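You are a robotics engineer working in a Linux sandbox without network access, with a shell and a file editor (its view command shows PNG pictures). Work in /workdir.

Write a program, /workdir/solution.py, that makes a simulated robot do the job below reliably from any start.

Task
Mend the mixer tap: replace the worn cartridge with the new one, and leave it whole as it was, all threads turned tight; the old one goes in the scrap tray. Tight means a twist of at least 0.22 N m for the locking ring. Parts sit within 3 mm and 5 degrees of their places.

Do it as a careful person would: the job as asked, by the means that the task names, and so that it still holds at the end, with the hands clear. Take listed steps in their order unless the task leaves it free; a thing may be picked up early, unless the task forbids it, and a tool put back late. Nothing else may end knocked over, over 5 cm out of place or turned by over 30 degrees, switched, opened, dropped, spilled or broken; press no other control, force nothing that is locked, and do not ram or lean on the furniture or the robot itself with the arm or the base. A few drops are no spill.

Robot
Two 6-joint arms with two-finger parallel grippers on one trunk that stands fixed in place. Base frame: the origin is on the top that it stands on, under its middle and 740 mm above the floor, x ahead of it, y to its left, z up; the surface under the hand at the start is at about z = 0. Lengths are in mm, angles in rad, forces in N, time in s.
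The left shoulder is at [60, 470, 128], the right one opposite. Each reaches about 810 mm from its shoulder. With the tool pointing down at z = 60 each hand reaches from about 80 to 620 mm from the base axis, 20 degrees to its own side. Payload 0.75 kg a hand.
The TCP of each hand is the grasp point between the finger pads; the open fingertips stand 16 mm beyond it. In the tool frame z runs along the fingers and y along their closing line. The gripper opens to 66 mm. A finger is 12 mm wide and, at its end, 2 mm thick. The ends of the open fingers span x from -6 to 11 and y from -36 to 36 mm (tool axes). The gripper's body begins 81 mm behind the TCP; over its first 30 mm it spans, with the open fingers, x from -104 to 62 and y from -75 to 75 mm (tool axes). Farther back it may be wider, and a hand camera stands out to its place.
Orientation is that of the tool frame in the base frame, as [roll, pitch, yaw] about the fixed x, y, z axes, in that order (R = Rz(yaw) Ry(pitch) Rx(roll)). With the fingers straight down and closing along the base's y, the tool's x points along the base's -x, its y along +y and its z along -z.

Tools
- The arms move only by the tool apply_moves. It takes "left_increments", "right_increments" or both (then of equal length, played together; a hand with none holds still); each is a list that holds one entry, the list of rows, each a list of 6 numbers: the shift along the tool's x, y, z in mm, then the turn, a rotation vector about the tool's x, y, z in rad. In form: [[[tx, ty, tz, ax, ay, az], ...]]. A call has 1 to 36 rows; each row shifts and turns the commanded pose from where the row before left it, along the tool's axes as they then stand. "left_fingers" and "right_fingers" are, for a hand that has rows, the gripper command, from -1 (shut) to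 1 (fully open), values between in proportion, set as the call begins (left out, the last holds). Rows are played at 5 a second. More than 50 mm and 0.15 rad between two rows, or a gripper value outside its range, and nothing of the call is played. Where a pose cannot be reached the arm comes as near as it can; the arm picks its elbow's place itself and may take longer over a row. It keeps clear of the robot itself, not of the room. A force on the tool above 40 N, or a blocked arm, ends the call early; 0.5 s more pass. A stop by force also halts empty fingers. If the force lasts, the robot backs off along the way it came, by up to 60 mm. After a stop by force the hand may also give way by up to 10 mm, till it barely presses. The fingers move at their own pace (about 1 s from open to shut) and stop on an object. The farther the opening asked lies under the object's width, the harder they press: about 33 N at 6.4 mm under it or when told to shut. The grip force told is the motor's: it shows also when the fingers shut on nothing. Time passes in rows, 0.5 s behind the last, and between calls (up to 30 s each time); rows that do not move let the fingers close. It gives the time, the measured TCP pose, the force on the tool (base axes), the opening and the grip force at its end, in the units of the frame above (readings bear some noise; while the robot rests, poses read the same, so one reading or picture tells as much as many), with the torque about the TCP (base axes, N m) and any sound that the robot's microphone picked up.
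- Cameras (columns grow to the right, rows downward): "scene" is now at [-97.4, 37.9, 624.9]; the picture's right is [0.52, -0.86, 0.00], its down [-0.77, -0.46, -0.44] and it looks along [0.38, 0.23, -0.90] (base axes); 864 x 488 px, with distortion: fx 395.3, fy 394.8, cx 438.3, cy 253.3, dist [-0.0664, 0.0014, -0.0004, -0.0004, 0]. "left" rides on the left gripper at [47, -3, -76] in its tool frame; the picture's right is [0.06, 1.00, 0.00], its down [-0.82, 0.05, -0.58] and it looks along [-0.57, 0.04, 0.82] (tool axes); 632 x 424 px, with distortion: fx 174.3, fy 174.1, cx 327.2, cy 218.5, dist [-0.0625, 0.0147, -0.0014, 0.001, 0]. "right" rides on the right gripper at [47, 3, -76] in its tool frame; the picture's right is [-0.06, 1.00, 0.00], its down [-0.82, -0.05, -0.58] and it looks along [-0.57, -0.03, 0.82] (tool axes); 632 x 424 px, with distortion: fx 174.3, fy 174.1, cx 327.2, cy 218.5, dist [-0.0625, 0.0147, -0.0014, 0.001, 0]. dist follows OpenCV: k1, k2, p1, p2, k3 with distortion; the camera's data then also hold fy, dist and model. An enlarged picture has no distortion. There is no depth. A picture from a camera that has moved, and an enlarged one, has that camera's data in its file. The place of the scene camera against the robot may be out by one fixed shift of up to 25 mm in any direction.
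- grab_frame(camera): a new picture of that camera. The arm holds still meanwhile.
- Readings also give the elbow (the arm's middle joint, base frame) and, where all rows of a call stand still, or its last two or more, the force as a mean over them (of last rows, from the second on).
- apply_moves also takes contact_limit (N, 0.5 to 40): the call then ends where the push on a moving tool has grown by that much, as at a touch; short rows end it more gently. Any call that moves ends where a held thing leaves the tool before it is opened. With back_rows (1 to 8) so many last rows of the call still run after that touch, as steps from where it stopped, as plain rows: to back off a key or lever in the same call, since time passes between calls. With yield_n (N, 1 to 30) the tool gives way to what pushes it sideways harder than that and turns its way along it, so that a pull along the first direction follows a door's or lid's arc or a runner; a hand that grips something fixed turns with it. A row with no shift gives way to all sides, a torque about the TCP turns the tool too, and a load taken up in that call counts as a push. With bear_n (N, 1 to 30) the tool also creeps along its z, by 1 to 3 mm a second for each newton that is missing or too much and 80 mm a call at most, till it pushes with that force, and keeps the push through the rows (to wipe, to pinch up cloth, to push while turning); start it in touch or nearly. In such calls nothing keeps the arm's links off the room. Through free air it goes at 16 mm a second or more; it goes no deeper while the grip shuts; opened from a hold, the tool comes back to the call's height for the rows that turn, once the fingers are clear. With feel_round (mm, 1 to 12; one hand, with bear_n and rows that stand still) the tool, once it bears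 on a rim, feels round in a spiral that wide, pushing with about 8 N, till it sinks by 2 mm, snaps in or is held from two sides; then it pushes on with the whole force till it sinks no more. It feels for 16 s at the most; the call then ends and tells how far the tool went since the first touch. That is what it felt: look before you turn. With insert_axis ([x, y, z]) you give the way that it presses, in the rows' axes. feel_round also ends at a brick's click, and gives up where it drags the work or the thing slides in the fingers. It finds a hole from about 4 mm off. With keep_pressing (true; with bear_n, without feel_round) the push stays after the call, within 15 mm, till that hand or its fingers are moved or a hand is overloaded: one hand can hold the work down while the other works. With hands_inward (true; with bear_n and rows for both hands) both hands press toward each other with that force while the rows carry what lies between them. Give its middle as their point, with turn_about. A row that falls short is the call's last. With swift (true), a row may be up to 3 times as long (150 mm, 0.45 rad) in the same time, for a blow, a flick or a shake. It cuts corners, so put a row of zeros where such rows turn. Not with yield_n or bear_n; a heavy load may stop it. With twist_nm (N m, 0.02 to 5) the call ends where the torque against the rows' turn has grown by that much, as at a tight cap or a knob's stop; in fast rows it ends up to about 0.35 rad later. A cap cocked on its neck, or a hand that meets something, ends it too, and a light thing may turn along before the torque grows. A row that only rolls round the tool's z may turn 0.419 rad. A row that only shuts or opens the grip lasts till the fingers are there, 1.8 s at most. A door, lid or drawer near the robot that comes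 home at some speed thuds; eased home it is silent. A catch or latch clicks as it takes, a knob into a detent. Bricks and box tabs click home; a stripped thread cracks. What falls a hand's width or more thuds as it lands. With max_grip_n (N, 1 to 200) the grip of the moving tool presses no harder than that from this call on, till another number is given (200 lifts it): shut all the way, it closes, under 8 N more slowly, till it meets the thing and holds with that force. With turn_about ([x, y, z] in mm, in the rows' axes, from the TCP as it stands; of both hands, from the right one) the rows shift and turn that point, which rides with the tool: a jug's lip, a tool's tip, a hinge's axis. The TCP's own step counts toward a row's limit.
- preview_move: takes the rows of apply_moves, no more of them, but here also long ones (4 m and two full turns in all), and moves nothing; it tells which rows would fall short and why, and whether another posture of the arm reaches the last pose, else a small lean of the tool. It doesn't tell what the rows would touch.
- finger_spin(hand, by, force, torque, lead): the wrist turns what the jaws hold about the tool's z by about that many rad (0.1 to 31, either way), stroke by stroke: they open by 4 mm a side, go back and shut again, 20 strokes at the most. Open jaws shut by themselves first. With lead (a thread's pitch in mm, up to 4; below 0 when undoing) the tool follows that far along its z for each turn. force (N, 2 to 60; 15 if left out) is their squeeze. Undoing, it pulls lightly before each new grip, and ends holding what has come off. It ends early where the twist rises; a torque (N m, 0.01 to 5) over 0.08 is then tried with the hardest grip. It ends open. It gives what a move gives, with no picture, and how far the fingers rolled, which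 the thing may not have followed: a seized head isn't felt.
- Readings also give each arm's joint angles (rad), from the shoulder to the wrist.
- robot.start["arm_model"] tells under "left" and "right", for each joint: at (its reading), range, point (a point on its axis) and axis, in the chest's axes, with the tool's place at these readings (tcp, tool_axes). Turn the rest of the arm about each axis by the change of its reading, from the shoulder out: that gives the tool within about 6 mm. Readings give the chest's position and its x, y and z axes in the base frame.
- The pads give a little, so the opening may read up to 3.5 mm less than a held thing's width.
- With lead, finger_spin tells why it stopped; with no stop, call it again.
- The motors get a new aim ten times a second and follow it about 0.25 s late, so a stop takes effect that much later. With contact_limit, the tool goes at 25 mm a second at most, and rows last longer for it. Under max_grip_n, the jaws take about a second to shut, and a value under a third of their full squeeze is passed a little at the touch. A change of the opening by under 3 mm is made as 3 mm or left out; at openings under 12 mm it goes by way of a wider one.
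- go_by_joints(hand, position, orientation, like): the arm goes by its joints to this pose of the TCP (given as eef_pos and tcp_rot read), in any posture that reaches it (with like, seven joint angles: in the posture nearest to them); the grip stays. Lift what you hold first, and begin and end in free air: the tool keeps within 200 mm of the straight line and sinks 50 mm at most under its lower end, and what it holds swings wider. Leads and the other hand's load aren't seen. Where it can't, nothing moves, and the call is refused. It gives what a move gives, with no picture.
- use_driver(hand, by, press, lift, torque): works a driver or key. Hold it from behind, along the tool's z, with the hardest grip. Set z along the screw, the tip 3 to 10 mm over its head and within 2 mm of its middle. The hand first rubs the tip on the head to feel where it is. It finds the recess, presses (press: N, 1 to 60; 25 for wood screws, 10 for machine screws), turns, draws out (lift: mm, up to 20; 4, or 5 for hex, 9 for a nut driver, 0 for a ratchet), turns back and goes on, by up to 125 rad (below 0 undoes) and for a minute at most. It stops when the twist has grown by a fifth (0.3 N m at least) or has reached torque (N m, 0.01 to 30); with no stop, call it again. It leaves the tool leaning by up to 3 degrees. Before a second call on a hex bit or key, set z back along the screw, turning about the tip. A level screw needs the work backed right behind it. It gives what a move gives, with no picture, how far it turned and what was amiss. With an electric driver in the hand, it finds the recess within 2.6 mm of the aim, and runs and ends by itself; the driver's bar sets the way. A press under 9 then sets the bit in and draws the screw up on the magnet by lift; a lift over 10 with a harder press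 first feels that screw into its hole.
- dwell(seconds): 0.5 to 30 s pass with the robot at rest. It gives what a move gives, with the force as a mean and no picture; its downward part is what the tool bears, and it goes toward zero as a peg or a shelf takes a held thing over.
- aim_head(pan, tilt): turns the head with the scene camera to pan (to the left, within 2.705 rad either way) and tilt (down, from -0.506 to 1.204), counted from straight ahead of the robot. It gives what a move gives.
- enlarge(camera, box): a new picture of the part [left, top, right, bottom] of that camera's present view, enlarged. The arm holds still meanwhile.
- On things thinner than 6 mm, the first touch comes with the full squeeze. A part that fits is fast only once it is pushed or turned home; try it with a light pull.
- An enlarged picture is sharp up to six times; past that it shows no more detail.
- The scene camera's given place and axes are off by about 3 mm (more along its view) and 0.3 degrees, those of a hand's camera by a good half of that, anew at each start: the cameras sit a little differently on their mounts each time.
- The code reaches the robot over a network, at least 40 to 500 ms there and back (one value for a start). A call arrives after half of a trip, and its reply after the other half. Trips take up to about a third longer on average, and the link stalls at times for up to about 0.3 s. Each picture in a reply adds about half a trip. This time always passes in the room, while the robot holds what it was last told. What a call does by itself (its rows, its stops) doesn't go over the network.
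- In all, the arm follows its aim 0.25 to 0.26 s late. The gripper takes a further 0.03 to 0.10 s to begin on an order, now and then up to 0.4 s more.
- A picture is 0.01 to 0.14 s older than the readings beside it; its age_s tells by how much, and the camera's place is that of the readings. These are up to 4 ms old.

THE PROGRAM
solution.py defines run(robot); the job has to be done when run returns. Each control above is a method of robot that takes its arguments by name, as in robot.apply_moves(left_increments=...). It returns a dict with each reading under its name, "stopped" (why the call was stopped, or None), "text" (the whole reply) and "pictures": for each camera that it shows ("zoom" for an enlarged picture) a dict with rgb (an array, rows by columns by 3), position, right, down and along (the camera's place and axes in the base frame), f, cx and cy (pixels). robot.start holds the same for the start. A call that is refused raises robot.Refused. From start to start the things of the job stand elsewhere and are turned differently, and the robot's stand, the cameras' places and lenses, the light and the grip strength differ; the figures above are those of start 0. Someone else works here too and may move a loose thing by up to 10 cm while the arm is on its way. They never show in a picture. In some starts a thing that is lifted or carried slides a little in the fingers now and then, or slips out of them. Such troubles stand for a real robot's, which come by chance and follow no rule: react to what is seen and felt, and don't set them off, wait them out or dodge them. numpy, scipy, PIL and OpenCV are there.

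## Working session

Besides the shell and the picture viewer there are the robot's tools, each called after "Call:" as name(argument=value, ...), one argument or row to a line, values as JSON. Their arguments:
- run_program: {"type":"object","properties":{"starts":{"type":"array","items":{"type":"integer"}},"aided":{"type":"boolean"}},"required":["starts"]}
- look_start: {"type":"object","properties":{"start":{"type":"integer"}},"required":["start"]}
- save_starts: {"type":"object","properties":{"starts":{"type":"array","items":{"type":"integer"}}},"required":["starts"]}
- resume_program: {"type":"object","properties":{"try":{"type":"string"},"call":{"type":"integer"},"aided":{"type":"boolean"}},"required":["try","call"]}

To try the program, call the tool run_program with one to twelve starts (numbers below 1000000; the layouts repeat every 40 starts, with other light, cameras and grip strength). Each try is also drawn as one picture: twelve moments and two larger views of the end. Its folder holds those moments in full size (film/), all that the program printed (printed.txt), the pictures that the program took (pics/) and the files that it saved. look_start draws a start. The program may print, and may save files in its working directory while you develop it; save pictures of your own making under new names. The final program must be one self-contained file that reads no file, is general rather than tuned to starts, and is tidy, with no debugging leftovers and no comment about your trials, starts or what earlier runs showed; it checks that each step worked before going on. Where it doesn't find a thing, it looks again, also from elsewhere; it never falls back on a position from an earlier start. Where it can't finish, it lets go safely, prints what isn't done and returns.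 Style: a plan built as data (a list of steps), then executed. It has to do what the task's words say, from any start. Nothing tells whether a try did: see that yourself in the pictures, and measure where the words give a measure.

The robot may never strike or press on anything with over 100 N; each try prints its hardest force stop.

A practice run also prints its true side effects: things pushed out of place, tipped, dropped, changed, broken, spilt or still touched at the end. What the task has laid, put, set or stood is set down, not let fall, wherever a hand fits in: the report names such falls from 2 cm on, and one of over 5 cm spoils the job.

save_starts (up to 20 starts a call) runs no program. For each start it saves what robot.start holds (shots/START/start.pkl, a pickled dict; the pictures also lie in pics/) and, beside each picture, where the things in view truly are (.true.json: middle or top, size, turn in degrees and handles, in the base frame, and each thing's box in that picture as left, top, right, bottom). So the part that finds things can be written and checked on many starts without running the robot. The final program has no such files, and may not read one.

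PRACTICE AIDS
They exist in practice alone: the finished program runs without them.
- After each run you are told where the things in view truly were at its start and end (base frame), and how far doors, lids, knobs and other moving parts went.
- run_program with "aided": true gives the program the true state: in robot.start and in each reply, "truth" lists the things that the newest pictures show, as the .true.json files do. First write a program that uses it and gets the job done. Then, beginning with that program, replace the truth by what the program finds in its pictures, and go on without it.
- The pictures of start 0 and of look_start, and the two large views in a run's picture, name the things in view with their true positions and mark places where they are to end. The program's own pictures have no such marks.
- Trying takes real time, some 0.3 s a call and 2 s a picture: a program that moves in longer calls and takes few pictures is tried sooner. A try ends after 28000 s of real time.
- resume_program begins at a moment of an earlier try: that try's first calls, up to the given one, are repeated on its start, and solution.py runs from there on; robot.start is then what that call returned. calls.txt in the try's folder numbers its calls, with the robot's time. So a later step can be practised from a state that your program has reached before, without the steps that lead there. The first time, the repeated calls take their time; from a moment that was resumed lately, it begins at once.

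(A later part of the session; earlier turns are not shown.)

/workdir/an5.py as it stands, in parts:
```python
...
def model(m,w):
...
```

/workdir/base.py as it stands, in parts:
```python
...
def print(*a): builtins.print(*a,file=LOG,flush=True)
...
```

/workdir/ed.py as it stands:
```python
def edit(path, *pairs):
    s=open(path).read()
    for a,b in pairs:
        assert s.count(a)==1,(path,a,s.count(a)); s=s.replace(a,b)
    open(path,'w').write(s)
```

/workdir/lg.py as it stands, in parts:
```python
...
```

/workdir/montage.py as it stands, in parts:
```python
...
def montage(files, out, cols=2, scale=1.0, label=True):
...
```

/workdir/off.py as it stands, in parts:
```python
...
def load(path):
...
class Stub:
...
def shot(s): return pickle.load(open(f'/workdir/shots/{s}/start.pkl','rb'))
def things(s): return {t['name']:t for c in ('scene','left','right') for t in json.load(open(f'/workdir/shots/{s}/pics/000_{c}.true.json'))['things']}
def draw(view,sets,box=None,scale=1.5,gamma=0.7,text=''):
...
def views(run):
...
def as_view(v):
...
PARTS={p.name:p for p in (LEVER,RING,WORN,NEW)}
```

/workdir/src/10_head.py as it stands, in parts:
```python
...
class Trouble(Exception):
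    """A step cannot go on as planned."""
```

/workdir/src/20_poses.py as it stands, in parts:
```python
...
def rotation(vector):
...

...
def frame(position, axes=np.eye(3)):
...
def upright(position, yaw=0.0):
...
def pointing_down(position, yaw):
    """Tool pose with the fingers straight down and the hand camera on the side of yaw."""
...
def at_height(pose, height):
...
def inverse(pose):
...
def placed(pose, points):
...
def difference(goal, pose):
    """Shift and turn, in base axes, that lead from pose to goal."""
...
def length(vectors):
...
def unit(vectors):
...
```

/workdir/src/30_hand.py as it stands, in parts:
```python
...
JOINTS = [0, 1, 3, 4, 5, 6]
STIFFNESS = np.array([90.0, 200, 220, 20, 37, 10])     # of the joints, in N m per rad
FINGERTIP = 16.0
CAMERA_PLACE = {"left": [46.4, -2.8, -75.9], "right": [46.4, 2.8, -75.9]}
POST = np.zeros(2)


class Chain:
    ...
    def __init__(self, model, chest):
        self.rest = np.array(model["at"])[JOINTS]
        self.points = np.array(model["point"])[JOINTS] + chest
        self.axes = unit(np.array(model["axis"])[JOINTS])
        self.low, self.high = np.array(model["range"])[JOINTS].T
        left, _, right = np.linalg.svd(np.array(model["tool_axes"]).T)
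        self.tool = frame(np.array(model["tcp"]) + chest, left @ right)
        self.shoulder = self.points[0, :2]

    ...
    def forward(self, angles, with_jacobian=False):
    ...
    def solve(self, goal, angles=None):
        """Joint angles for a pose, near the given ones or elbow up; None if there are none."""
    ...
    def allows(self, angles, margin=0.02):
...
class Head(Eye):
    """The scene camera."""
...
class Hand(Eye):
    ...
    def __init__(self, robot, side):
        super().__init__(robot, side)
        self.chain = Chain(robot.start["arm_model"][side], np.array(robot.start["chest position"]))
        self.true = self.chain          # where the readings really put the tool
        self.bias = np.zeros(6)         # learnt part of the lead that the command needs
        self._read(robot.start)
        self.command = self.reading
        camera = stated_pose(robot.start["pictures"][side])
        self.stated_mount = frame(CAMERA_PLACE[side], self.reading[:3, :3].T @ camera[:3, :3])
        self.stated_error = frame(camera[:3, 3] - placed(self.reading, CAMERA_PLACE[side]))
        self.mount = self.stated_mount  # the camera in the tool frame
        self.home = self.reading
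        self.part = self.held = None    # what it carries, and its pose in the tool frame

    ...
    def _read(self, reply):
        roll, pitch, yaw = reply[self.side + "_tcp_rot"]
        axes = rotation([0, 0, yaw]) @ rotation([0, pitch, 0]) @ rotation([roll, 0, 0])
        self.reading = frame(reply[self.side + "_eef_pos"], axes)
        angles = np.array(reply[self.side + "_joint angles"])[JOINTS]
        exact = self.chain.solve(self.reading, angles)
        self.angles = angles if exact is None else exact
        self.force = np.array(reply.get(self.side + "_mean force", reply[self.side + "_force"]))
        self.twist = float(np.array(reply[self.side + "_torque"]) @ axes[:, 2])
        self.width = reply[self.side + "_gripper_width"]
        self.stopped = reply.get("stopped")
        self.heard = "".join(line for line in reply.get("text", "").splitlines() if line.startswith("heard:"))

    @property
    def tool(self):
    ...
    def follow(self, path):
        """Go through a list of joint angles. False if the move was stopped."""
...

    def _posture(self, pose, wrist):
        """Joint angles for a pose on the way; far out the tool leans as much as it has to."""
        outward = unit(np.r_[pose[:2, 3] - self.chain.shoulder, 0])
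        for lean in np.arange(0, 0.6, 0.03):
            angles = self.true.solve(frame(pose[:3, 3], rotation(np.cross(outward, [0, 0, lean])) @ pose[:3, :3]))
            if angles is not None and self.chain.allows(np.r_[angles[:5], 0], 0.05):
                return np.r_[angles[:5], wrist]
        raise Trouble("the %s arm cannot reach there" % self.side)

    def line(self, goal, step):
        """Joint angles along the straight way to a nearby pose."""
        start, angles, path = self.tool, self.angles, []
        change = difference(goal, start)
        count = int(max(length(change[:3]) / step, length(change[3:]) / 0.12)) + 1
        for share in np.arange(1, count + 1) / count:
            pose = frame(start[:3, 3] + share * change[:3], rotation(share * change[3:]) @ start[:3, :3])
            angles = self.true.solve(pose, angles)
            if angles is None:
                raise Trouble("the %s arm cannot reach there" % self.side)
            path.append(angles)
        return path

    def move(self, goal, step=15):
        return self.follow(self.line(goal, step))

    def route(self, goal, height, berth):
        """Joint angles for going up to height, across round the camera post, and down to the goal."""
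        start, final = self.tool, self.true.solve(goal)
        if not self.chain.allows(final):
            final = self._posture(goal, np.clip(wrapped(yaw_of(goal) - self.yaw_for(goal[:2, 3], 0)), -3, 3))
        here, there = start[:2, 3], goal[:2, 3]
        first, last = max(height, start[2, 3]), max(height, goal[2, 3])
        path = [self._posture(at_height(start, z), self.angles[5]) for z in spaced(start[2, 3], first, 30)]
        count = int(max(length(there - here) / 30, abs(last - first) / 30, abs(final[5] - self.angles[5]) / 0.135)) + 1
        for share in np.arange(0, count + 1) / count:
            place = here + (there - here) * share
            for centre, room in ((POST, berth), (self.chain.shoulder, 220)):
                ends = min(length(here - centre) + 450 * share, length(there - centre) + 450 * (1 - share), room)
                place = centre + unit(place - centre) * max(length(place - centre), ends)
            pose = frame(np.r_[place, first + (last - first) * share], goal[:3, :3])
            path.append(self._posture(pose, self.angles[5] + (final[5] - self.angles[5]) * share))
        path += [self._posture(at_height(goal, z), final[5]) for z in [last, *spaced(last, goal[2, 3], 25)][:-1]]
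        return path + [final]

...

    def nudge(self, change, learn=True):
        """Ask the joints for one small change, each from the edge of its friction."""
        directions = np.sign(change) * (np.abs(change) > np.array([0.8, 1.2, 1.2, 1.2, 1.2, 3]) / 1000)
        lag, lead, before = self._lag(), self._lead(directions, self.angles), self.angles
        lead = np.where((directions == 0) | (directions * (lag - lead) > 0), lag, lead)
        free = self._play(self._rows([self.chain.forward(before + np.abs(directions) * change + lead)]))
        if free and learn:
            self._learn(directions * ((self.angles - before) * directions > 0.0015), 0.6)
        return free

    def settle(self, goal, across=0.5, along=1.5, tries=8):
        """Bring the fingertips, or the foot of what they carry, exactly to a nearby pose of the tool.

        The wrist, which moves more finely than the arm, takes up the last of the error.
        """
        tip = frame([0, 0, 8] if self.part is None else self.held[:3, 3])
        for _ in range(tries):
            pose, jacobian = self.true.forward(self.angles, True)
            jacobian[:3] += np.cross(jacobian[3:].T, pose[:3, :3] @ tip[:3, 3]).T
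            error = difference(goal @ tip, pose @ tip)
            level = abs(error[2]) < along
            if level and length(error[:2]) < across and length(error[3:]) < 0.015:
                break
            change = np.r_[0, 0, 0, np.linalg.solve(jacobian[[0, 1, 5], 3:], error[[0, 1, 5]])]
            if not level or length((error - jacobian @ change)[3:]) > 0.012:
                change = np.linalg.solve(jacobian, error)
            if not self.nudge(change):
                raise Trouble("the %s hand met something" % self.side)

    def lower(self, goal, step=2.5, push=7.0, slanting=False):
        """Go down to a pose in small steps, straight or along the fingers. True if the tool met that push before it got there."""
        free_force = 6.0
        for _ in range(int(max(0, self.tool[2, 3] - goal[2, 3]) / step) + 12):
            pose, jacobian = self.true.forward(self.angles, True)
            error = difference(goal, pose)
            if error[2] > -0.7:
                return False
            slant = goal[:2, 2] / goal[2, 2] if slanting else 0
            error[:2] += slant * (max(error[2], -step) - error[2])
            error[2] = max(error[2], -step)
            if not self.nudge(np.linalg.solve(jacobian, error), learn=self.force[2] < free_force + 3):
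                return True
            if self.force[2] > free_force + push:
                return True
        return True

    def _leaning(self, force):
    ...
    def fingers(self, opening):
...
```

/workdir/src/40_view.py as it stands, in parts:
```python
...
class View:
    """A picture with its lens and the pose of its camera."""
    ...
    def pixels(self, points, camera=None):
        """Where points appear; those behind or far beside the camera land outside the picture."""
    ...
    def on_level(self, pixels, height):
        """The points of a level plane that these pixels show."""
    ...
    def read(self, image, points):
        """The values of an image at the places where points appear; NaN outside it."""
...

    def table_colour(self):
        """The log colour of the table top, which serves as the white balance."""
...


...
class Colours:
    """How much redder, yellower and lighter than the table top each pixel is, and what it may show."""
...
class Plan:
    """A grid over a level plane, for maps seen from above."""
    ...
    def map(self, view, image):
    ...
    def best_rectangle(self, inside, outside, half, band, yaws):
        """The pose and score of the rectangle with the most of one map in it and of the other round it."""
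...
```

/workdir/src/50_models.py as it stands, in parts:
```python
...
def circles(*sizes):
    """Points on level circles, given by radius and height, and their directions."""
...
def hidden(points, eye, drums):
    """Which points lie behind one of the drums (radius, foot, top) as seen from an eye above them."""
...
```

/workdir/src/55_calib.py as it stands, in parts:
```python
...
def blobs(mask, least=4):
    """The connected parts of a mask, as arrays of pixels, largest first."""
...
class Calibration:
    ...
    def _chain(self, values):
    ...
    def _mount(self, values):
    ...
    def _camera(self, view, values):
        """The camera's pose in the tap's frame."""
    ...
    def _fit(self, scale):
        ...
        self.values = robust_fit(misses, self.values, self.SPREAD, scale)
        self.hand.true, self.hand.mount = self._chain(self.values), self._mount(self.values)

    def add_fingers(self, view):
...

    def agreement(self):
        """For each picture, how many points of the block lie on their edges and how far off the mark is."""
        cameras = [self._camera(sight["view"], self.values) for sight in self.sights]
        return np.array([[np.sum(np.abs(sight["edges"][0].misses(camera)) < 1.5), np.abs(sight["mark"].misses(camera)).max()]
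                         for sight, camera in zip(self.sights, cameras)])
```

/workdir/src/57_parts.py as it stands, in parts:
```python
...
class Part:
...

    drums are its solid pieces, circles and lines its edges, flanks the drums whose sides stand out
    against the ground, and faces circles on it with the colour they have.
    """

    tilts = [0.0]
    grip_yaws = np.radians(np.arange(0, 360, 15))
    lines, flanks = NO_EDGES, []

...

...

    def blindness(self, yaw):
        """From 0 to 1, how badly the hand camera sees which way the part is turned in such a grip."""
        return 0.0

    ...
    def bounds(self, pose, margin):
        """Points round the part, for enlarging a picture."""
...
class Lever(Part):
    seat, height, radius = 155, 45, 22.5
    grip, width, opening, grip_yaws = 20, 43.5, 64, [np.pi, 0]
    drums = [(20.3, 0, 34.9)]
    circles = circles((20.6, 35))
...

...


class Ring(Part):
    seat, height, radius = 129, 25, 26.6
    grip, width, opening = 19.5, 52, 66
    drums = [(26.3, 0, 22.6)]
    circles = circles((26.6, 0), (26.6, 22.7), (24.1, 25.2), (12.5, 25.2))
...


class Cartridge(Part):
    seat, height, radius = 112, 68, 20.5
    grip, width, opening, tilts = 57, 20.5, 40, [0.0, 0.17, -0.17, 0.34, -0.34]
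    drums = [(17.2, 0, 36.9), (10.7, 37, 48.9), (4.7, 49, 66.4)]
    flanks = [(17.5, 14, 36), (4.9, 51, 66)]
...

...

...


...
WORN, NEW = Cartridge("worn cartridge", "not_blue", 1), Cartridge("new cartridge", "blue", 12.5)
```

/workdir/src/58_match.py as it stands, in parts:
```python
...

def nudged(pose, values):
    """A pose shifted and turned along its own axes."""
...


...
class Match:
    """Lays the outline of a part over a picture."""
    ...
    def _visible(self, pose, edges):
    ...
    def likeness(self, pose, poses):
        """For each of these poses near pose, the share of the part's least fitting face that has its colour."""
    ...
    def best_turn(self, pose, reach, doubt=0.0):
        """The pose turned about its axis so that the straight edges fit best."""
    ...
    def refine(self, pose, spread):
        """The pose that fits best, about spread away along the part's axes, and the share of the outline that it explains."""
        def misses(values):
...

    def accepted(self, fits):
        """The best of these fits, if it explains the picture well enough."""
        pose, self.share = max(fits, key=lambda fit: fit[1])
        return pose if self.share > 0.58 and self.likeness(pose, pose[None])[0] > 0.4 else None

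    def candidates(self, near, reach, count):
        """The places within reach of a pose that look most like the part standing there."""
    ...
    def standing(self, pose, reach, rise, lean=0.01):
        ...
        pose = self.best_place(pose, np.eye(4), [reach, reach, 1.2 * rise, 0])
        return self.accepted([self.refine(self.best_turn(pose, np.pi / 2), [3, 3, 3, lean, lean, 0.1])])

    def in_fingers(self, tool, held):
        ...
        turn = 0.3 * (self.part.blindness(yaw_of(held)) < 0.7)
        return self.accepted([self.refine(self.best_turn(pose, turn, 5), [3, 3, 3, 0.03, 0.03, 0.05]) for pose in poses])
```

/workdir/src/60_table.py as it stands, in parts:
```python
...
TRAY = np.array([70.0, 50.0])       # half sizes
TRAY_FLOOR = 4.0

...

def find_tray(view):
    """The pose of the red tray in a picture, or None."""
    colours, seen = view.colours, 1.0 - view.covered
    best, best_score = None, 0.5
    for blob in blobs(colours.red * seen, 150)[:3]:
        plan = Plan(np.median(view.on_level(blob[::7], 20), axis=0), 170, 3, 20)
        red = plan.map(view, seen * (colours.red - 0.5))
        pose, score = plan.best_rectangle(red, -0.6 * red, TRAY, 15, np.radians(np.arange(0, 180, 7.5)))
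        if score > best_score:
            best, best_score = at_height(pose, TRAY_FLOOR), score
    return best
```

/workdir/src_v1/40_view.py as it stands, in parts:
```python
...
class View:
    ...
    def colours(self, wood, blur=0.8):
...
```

View /workdir/v/a.png

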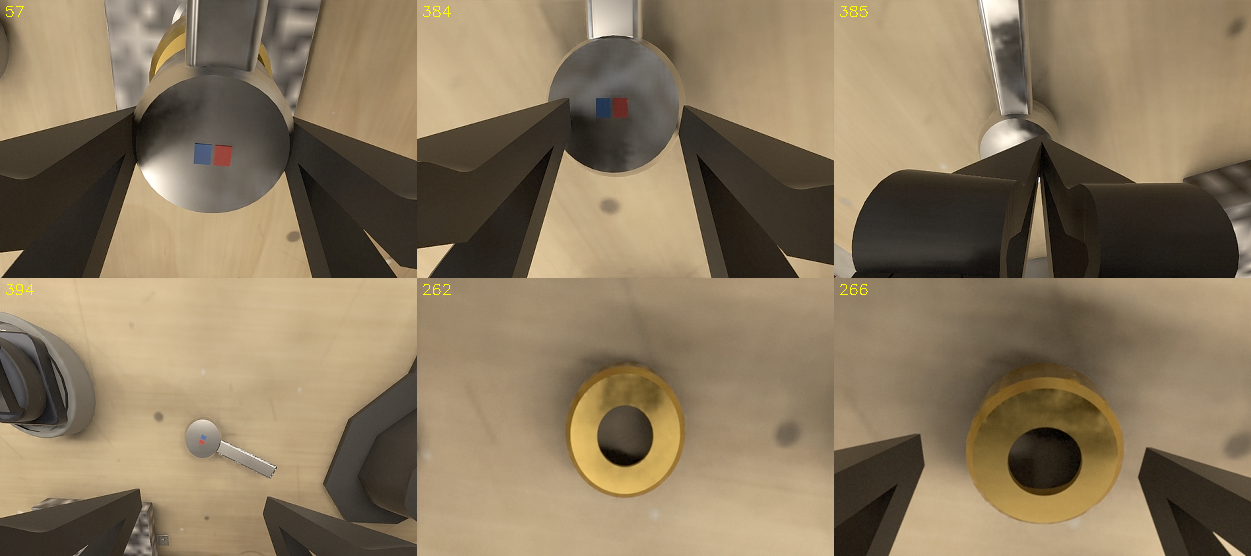

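```bash
cd /workdir && cat > an25.py <<'E'
from off import *
import collections
S=collections.defaultdict(list); F=collections.defaultdict(list)
top={'lever':(14,35),'locking ring':(18,25.2),'new cartridge':(14,38),'worn cartridge':(14,38)}
for s in range(12):
    run=f'018_start{s}'; V={v['n']:v for v in views(run)}; M=pickle.load(open(f'runs/{run}/matches.pkl','rb'))
    for m in M:
        if m['kind']!='standing': continue
        if m['pose'] is None:
            if m['share']>0.4 or 'on_tap' in m['who']: print('none',s,m['n'],m['who'][-40:],m['part'],'%.2f'%m['share'])
            continue
        if 'cartridge' in m['part']: continue
        view=as_view(V[m['n']]); part=PARTS[m['part']]; pose=m['pose']; p=Match(view,part)._visible(pose,circles(top[m['part']]))[0]
        c=view.colours; S[m['part']].append((np.median(view.read(c.redness+c.yellowness,placed(pose,p))),np.median(view.read(c.yellowness,placed(pose,p))),m['share']))
for k,a in S.items():
    a=np.array(a); print(k,len(a),np.percentile(a[:,:3],[0,10,50,90,100],axis=0).T)
E
python3 an25.py; for s in 2 3 4 5 6 7 8 10 11; do python3 lg.py 018 $s 'fit_lever/push' | awk -v s=$s '{n++; l=l" "$7} END{print s, n, l}'; done; python3 lg.py 018 2 '' 400 412 | cut -c1-140
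```

```text
none 3 77 pull_off/grip_on_tap/on_tap lever 0.00
none 6 16 find_new/spot new cartridge 0.80
none 6 23 find_new/search/spot new cartridge 0.81
none 6 28 find_new/search/spot new cartridge 0.81
none 6 33 find_new/search/spot new cartridge 0.81
none 6 38 find_new/search/spot new cartridge 0.80
none 6 43 find_new/search/spot new cartridge 0.79
none 6 48 find_new/search/spot new cartridge 0.79
none 6 68 find_new/search/spot new cartridge 0.80
none 6 73 find_new/search/spot new cartridge 0.80
none 6 78 find_new/search/spot new cartridge 0.80
none 6 86 find_new/search/spot new cartridge 0.79
none 6 93 find_new/search/spot new cartridge 0.81
none 6 101 find_new/search/spot new cartridge 0.79
none 6 105 find_new/spot new cartridge 0.77
none 6 112 find_new/search/spot new cartridge 0.83
none 6 117 find_new/search/spot new cartridge 0.83
none 7 235 fit_new/on_tap new cartridge 0.83
lever 42 [[-0.47 -0.39 -0.34 -0.31 -0.3 ]
 [-0.31 -0.27 -0.23 -0.21 -0.21]
 [ 0.82  0.92  0.99  1.    1.  ]]
locking ring 54 [[-0.45  0.52  0.6   0.68  0.82]
 [-0.2   0.46  0.5   0.57  0.68]
 [ 0.73  0.76  0.81  0.89  0.95]]
2 9  175.5 175.4 175.4 175.3 175.4 175.3 175.1 174.2 174.0
3 9  176.3 176.1 176.1 176.1 176.1 176.1 176.2 175.3 175.2
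4 8  177.9 177.9 177.8 177.6 177.6 177.5 176.7 176.6
5 9  175.1 175.0 174.9 174.8 174.7 174.6 174.4 173.9 174.0
6 6  174.6 174.5 174.5 174.4 173.4 173.4
7 5  174.8 174.7 174.5 173.5 173.6
8 6  176.4 176.1 175.9 175.8 174.8 174.8
10 8  176.3 176.1 176.1 176.1 176.0 175.9 174.7 174.8
11 9  175.5 175.4 175.4 175.4 175.4 175.3 175.2 174.0 173.9
400 l fit_lever/lower/nudge p -0.4 -0.6 182.9 tilt 0.1 q6 2.58 F 2.4 -4.4 7.1 tw 0.03 w 43.2
401 l fit_lever/lower/nudge p -0.7 -0.5 176.6 tilt 0.7 q6 2.58 F -9.4 11.9 -4.4 tw-0.05 w 43.2
402 l fit_lever/push/press p -0.5 -0.7 175.5 tilt 0.8 q6 2.58 F 6.0-10.7 13.0 tw 0.01 w 43.2
403 l fit_lever/push/press p -0.5 -0.7 175.4 tilt 0.8 q6 2.58 F 0.0 0.9 10.8 tw-0.00 w 43.2
404 l fit_lever/push/press p -0.5 -0.8 175.4 tilt 0.9 q6 2.58 F -4.9 8.0 7.3 tw-0.02 w 43.2
405 l fit_lever/push/press p -0.4 -0.8 175.3 tilt 0.9 q6 2.58 F -0.4 1.2 14.4 tw 0.04 w 43.2
406 l fit_lever/push/press p -0.2 -0.7 175.4 tilt 1.1 q6 2.58 F -9.3 16.1 8.1 tw-0.06 w 43.2
407 l fit_lever/push/press p 0.2 -0.4 175.3 tilt 1.1 q6 2.58 F 3.1 -6.8 21.9 tw-0.03 w 43.2
408 l fit_lever/push/press p 0.3 -0.4 175.1 tilt 1.1 q6 2.58 F 8.0-14.4 28.7 tw 0.04 w 43.2
409 l fit_lever/push/press p -0.2 -0.5 174.2 tilt 1.1 q6 2.58 F -6.3 9.4 17.4 tw-0.04 w 43.2 heard: snap
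410 l fit_lever/push/press p -0.4 -0.3 174.0 tilt 1.2 q6 2.58 F -0.8 0.1 -3.7 tw-0.03 w 43.2
411 l fit_lever/let_go/fingers p -0.4 -0.4 174.2 tilt 1.1 q6 2.58 F -1.5 2.0 -3.7 tw-0.02 w 64.1
 411 TROUBLE fit_lever/let_go/move/line: the left arm cannot reach there
412 l free_hands/press p -0.5 -0.5 174.4 tilt 1.0 q6 2.58 F -0.9 0.7 -3.0 tw 0.04 w 64.1
```

```bash
cd /workdir && cp -r src src_v2 && python3 - <<'E'
from ed import edit
edit('src/30_hand.py',
("""POST = np.zeros(2)
""","""POST = np.zeros(2)                  # the foot of the head's post
"""),
("""        self.low, self.high = np.array(model["range"])[JOINTS].T
""","""        self.low, self.high = np.array(model["range"])[JOINTS].T
        self.low[2] += 0.25             # nearly stretched, the arm falls short of its aims
        self.high[4] -= 0.05
"""),
("""        self.home = self.reading
""","""        self.measured = False           # whether the mount has been fitted to pictures
        self.home = pointing_down([300, 0.93 * self.chain.shoulder[1], 326], np.pi)
"""),
("""        self.stopped = reply.get("stopped")
        self.heard = "".join(line for line in reply.get("text", "").splitlines() if line.startswith("heard:"))
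""","""        text = reply.get("text", "")
        self.stopped = reply.get("stopped") or ("out of reach" if "hand out of reach" in text else None)
        self.heard = "".join(line for line in text.splitlines() if line.startswith("heard:"))
"""),
("""    def _posture(self, pose, wrist):
        \"\"\"Joint angles for a pose on the way; far out the tool leans as much as it has to.\"\"\"
        outward = unit(np.r_[pose[:2, 3] - self.chain.shoulder, 0])
        for lean in np.arange(0, 0.6, 0.03):
            angles = self.true.solve(frame(pose[:3, 3], rotation(np.cross(outward, [0, 0, lean])) @ pose[:3, :3]))
            if angles is not None and self.chain.allows(np.r_[angles[:5], 0], 0.05):
                return np.r_[angles[:5], wrist]
        raise Trouble("the %s arm cannot reach there" % self.side)

    def line(self, goal, step):
        \"\"\"Joint angles along the straight way to a nearby pose.\"\"\"
        start, angles, path = self.tool, self.angles, []
        change = difference(goal, start)
        count = int(max(length(change[:3]) / step, length(change[3:]) / 0.12)) + 1
        for share in np.arange(1, count + 1) / count:
            pose = frame(start[:3, 3] + share * change[:3], rotation(share * change[3:]) @ start[:3, :3])
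            angles = self.true.solve(pose, angles)
            if angles is None:
                raise Trouble("the %s arm cannot reach there" % self.side)
            path.append(angles)
        return path

    def move(self, goal, step=15):
        return self.follow(self.line(goal, step))
""","""    def _posture(self, pose, wrist=None, near=None):
        \"\"\"Joint angles for a pose, with the last one set if it is given. Far out the tool leans as much as it has to.\"\"\"
        outward = unit(np.r_[pose[:2, 3] - self.chain.shoulder, 0])
        for lean in np.arange(0, 0.6, 0.015):
            angles = self.true.solve(frame(pose[:3, 3], rotation(np.cross(outward, [0, 0, lean])) @ pose[:3, :3]), near)
            if angles is not None and self.chain.allows(np.r_[angles[:5], 0], 0.04):
                return angles if wrist is None else np.r_[angles[:5], wrist]
        raise Trouble("the %s arm cannot reach there" % self.side)

    def move(self, goal, step=15):
        \"\"\"Go straight to a nearby pose. False if the move was stopped.\"\"\"
        start, path = self.tool, [self.angles]
        change = difference(goal, start)
        count = int(max(length(change[:3]) / step, length(change[3:]) / 0.12)) + 1
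        for share in np.arange(1, count + 1) / count:
            pose = frame(start[:3, 3] + share * change[:3], rotation(share * change[3:]) @ start[:3, :3])
            path.append(self._posture(pose, near=path[-1]))
        return self.follow(path[1:])
"""),
("""        if not self.chain.allows(final):
""","""        if not self.chain.allows(final, 0.04):
"""),
("""    def nudge(self, change, learn=True):
        \"\"\"Ask the joints for one small change, each from the edge of its friction.\"\"\"
""","""    def _change_to(self, pose):
        \"\"\"The change of the joint angles that leads to a pose close by.\"\"\"
        error = difference(pose, self.tool)
        if length(error[:3]) > 35 or length(error[3:]) > 0.35:
            raise Trouble("the %s hand is not where it should be" % self.side)
        return self._posture(pose, near=self.angles) - self.angles

    def nudge(self, change, learn=True):
        \"\"\"Ask the joints for one small change, each from the edge of its friction.\"\"\"
"""),
("""            if level and length(error[:2]) < across and length(error[3:]) < 0.015:
                break
""","""            if level and length(error[:2]) < across and length(error[3:]) < 0.015 or self.force[2] > 19:
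                break
"""),
("""                change = np.linalg.solve(jacobian, error)
            if not self.nudge(change):""","""                change = self._change_to(goal)
            if not self.nudge(change):"""),
("""        free_force = 6.0
        for _ in range(int(max(0, self.tool[2, 3] - goal[2, 3]) / step) + 12):
            pose, jacobian = self.true.forward(self.angles, True)
            error = difference(goal, pose)
            if error[2] > -0.7:
                return False
            slant = goal[:2, 2] / goal[2, 2] if slanting else 0
            error[:2] += slant * (max(error[2], -step) - error[2])
            error[2] = max(error[2], -step)
            if not self.nudge(np.linalg.solve(jacobian, error), learn=self.force[2] < free_force + 3):
                return True
            if self.force[2] > free_force + push:
                return True
        return True
""","""        way = goal[:3, 2] / goal[2, 2] if slanting else np.array([0, 0, 1.0])
        for _ in range(int(max(0, self.tool[2, 3] - goal[2, 3]) / step) + 12):
            left = self.tool[2, 3] - goal[2, 3]
            if left < 0.7:
                return False
            change = self._change_to(frame(way * max(left - step, 0)) @ goal)
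            if not self.nudge(change, learn=self.force[2] < DRAG + 3) or self.force[2] > DRAG + push:
                return True
        return True
"""),
("""FINGERTIP = 16.0
""","""DRAG = 6.0                          # the push that the joints' friction feigns on the way down
FINGERTIP = 16.0
"""),
("""        \"\"\"Go down to a pose in small steps, straight or along the fingers. True if the tool met that push before it got there.\"\"\"
""","""        \"\"\"Go down to a pose in small steps, straight or along the fingers. True if the tool met that push on the way.\"\"\"
"""),
)
edit('src/55_calib.py',
("""        self.hand.true, self.hand.mount = self._chain(self.values), self._mount(self.values)
""","""        self.hand.true, self.hand.mount, self.hand.measured = self._chain(self.values), self._mount(self.values), True
"""),
("""    def agreement(self):
        \"\"\"For each picture, how many points of the block lie on their edges and how far off the mark is.\"\"\"
        cameras = [self._camera(sight["view"], self.values) for sight in self.sights]
        return np.array([[np.sum(np.abs(sight["edges"][0].misses(camera)) < 1.5), np.abs(sight["mark"].misses(camera)).max()]
                         for sight, camera in zip(self.sights, cameras)])
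""","""    def agreeing(self):
        \"\"\"In how many pictures both the block's edges and the mark lie where the fit puts them.\"\"\"
        cameras = [self._camera(sight["view"], self.values) for sight in self.sights]
        return sum(np.sum(np.abs(sight["edges"][0].misses(camera)) < 1.5) > 35 and np.abs(sight["mark"].misses(camera)).max() < 1
                   for sight, camera in zip(self.sights, cameras))
"""))
edit('src/57_parts.py',
("""    tilts = [0.0]
""","""    tilt_cost = 150                 # room, in mm per rad, that has to be gained by a slanting grip
"""),
("""    def blindness(self, yaw):
        \"\"\"From 0 to 1,""","""    def tinted(self, view, pose):
        \"\"\"Whether what stands at this pose has the part's tint, where a part of the same shape has another.\"\"\"
        return True

    def blindness(self, yaw):
        \"\"\"From 0 to 1,"""),
("""    seat, height, radius = 155, 45, 22.5
    grip, width, opening, grip_yaws = 20, 43.5, 64, [np.pi, 0]
""","""    seat, height, radius, period, clear = 155, 45, 22.5, 2 * np.pi, 34
    grip, width, opening, grip_yaws = 20, 43.5, 64, [np.pi, 0]
"""),
("""    seat, height, radius = 129, 25, 26.6
    grip, width, opening = 19.5, 52, 66
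""","""    seat, height, radius, period, clear = 129, 25, 26.6, 1e-6, 60
    grip, width, opening = 20, 52, 66
"""),
("""    seat, height, radius = 112, 68, 20.5
    grip, width, opening, tilts = 57, 20.5, 40, [0.0, 0.17, -0.17, 0.34, -0.34]
""","""    seat, height, radius, period, clear = 112, 68, 20.5, np.pi, 44
    grip, width, opening, tilt_cost = 58, 20.5, 40, 25
"""),
("""    def blindness(self, yaw):
        return np.cos(yaw) ** 2
""","""    def tinted(self, view, pose):
        shoulder = circles((14, 38))[0]
        shoulder = shoulder[~hidden(shoulder, (inverse(pose) @ view.pose)[:3, 3], self.drums)]
        tint = np.nanmedian(view.read(view.colours.redness + view.colours.yellowness, placed(pose, shoulder)))
        return tint < -0.55 if "blue" in self.faces else tint > -0.45

    def blindness(self, yaw):
        return np.cos(yaw) ** 2
"""),
("""    drums are its solid pieces, circles and lines its edges, flanks the drums whose sides stand out
    against the ground, and faces circles on it with the colour they have.
""","""    seat is the height of its foot on the tap, clear the lift that frees it from there, and period the turn
    after which it looks the same. grip is the height at which it is held, width what the fingers then read.
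    drums are its solid pieces, circles and lines its edges, flanks the drums whose sides stand out
    against the ground, and faces circles on it with the colour they have.
"""))
edit('src/58_match.py',
("""    def accepted(self, fits):
        \"\"\"The best of these fits, if it explains the picture well enough.\"\"\"
        pose, self.share = max(fits, key=lambda fit: fit[1])
        return pose if self.share > 0.58 and self.likeness(pose, pose[None])[0] > 0.4 else None

""",""),
("""        return self.accepted([self.refine(self.best_turn(pose, np.pi / 2), [3, 3, 3, lean, lean, 0.1])])
""","""        pose, share = self.refine(self.best_turn(pose, np.pi / 2), [3, 3, 3, lean, lean, 0.1])
        return pose if share > GOOD_FIT and self.part.tinted(self.view, pose) else None
"""),
("""        return self.accepted([self.refine(self.best_turn(pose, turn, 5), [3, 3, 3, 0.03, 0.03, 0.05]) for pose in poses])
""","""        fits = [self.refine(self.best_turn(pose, turn, 5), [3, 3, 3, 0.03, 0.03, 0.05]) for pose in poses]
        pose, share = max(fits, key=lambda fit: fit[1])
        return pose if share > GOOD_FIT else None
"""),
("""def nudged(pose, values):""","""GOOD_FIT = 0.58                     # the share of a part's outline that has to show in a picture


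def nudged(pose, values):"""))
edit('src/60_table.py',
("""        red = plan.map(view, seen * (colours.red - 0.5))
        pose, score = plan.best_rectangle(red, -0.6 * red, TRAY, 15, np.radians(np.arange(0, 180, 7.5)))
        if score > best_score:
            best, best_score = at_height(pose, TRAY_FLOOR), score
    return best
""","""        red = plan.map(view, seen * (colours.red - 0.5))
        pose, score = plan.best_rectangle(red, -0.6 * red, TRAY, 15, np.radians(np.arange(0, 180, 7.5)))
        if score > best_score:
            best, best_score = at_height(pose, TRAY_FLOOR), score
    return best


def tray_all_round(view, place, part, pose):
    \"\"\"Whether the tray's red floor lies all round a place, as far as the fingers and a part at a pose let it be seen.\"\"\"
    points = placed(upright([*place[:2], TRAY_FLOOR]), circles((22, 0), (26, 0))[0])
    drums = [(radius + 4, foot, top) for radius, foot, top in part.drums]
    points = points[~hidden(placed(inverse(pose), points), (inverse(pose) @ view.pose)[:3, 3], drums)]
    points = points[view.read(view.covered, points) == 0]
    return len(points) > 12 and np.mean(view.read(view.colours.redness, points) > 0.35) > 0.85
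"""))
E
cat > an26.py <<'E'
from off import *
ims=[]
for s in range(12):
    run=f'018_start{s}'; V={v['n']:v for v in views(run)}; M=pickle.load(open(f'runs/{run}/matches.pkl','rb'))
    for m in M:
        if m['who'].startswith('scrap_worn/set_down') and m['pose'] is not None:
            view=as_view(V[m['n']]); pose=m['pose']
            points = placed(upright([*pose[:2,3], TRAY_FLOOR]), circles((22, 0), (26, 0))[0])
            drums = [(radius + 4, foot, top) for radius, foot, top in WORN.drums]
            points = points[~hidden(placed(inverse(pose), points), (inverse(pose) @ view.pose)[:3, 3], drums)]
            points = points[view.read(view.covered, points) == 0]
            print(s,len(points),np.percentile(view.read(view.colours.redness, points),[0,15,50]),tray_all_round(view,pose[:3,3],WORN,pose))
            ims.append(draw(view,[view.pixels(points)],scale=0.5))
    for v in V.values():
        if v['who'].endswith('find_tray') and v['side']=='left' and s in (0,2,3,5): 
            view=as_view(v); v2=copy.copy(view); ims.append(draw(view,[],scale=0.5))
montage(ims,'v/a.png',4)
E
python3 an26.py
```

```text
0 72 [0.61 0.64 0.69] True
2 71 [0.77 0.8  0.89] True
3 73 [0.67 0.72 0.84] True
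4 74 [0.38 0.4  0.43] True
5 76 [0.47 0.52 0.62] True
6 71 [0.62 0.74 0.75] True
7 74 [0.65 0.69 0.74] True
8 73 [0.54 0.59 0.67] True
9 72 [0.65 0.7  0.72] True
10 73 [0.81 0.82 0.84] True
11 70 [0.54 0.59 0.69] True
```

View /workdir/v/a.png

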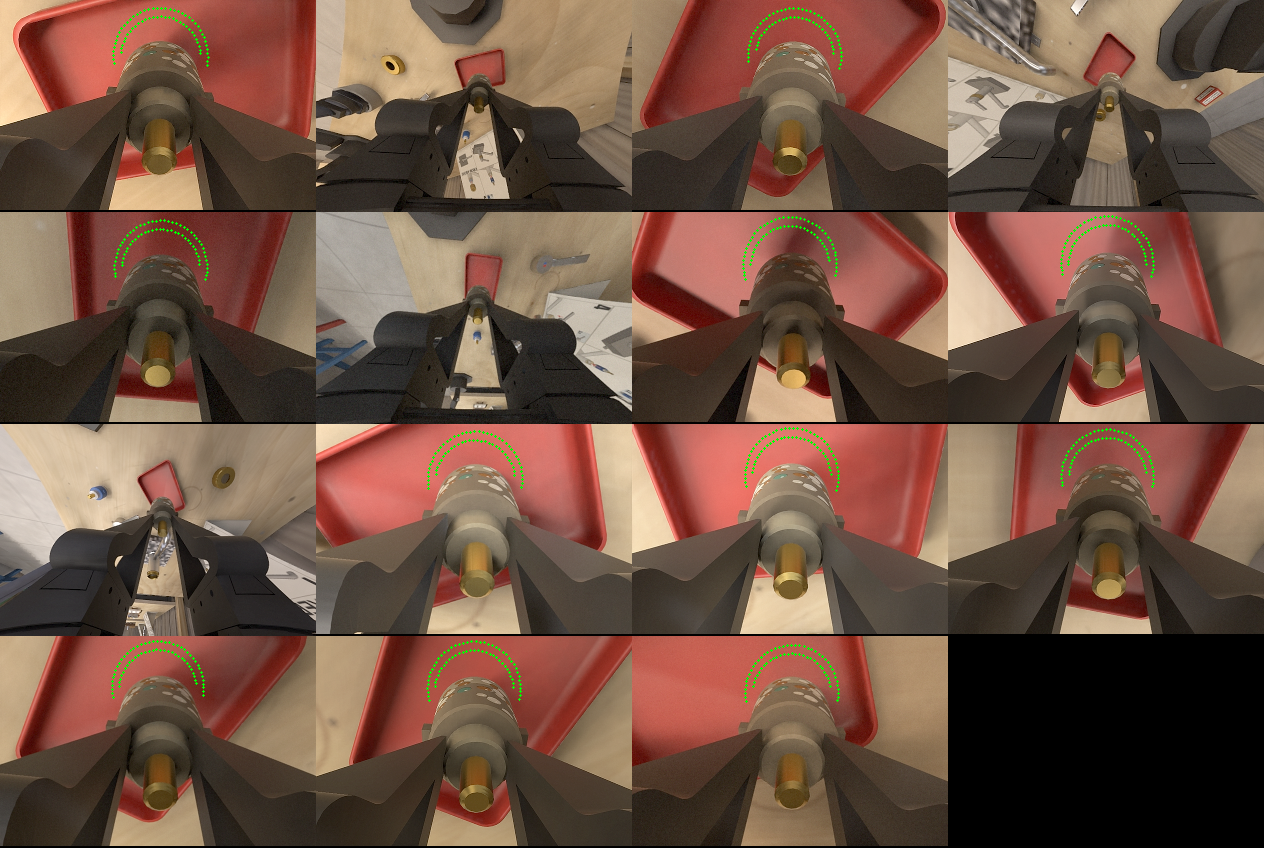

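```bash
cd /workdir && python3 - <<'E'
s=open('src/60_table.py').read()
s=s[:s.index('def find_tray(view):')]+'''def find_tray(view):
    """The pose of the red tray in a picture, which may show only a part of it; or None."""
    red = (view.colours.redness > 0.27) & (view.colours.yellowness < 0.12) & (view.covered == 0)
    best, best_share = None, 0.8
    for blob in blobs(red, 150)[:3]:
        plan = Plan(np.median(view.on_level(blob[::7], TRAY_RIM), axis=0), 170, 3, TRAY_RIM)
        votes = plan.map(view, (1.0 - view.covered) * (2.0 * red - 1))
        pose, _ = plan.best_rectangle(votes, -0.6 * votes, TRAY, 15, np.radians(np.arange(0, 180, 5)))
        inside = votes[np.all(np.abs(placed(inverse(pose), plan.points)[..., :2]) < TRAY, axis=2)]
        share = np.sum(inside > 0) / max(np.sum(inside != 0), 0.4 * len(inside))
        if share > best_share:
            best, best_share = at_height(pose, TRAY_FLOOR), share
    return best
'''
s=s.replace("TRAY_FLOOR = 4.0","TRAY_FLOOR, TRAY_RIM = 4.0, 24.0")
open('src/60_table.py','w').write(s)
from ed import edit
edit('src/40_view.py',("""    def table_colour(self):""","""    def cover(self, points):
        \"\"\"Count the outline round these points as covered.\"\"\"
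        cv2.fillConvexPoly(self.covered, cv2.convexHull(self.pixels(points).round().astype(np.int32)), 1)

    def table_colour(self):"""))
E
cat > an26.py <<'E'
from off import *
for s in range(12):
    run=f'018_start{s}'; V=views(run); out=[]
    for v in V:
        if v['who'].endswith('find_tray') or v['who'].startswith('scrap_worn/set_down'):
            view=as_view(v); t=v['truth'].get('scrap tray')
            if v['side']!='scene': view.cover(WORN.bounds(v['tool']@v['held'],4))
            p=find_tray(view); off=np.r_[v['tap'][:2,3]]-np.array(things(s)['locking ring']['centre'][:2]) if 'find_tap' not in v['who'] else 0
            out.append('%s %s'%(v['side'][0]+('z' if 'set_down' in v['who'] else ''), None if p is None else (p[:2,3]-off-t['centre'][:2]).round().astype(int)))
    print(s,' | '.join(out))
for s in range(20):
    d=shot(s); h=Head(Stub(d)); view=View(d['pictures']['scene'],h.camera); view.colours=Colours(view.rgb,view.table_colour()); p=find_tray(view); print(s, None if p is None else (p[:2,3]-things(s)['scrap tray']['centre'][:2]).round(),end='; ')
E
python3 an26.py
```

```text
0 s [1 5] | s [-14  -2] | l [-4  1] | s [-15  -2] | lz [ 1 -3]
1 s [ 5 -5] | s [-5 -6] | s [-4 -5] | s [-5 -6]
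2 s [11  4] | s [-3  6] | l [ 5 -3] | s [-6  4] | lz [6 1]
3 s [ 7 13] | s [-6  8] | l [4 5] | s [-9  6] | lz None
4 s [10 -1] | s [0 2] | l [5 0] | lz [2 0]
5 s [16  4] | s [-2 10] | l [-1  2] | s [-3 10] | lz None
6 s [18 11] | s [-1 12] | l [ 7 -1] | lz [ 7 -1]
7 s [ 1 19] | s [ 3 14] | l [-6  1] | lz [ 10 -10]
8 s [8 3] | s [-4  2] | l [2 1] | lz None
9 s [12  1] | s [2 2] | l [ 2 -1] | s [2 3] | lz None
10 s [11 20] | s [ 5 16] | l [-2 -1] | lz None
11 s [4 1] | s [-4  0] | l [ 3 -1] | lz None
0 [2. 7.]; 1 [ 6. -4.]; 2 [12.  4.]; 3 [2. 8.]; 4 [ 6. -1.]; 5 [19.  1.]; 6 [8. 8.]; 7 [ 1. 21.]; 8 [9. 5.]; 9 [8. 1.]; 10 [ 8. 15.]; 11 [5. 2.]; Traceback (most recent call last):
  File "/workdir/an26.py", line 12, in <module>
    d=shot(s); h=Head(Stub(d)); view=View(d['pictures']['scene'],h.camera); view.colours=Colours(view.rgb,view.table_colour()); p=find_tray(view); print(s, None if p is None else (p[:2,3]-things(s)['scrap tray']['centre'][:2]).round(),end='; ')
                                                                                                                                                                                            ~~~~~~~~~^^^^^^^^^^^^^^
KeyError: 'scrap tray'
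```

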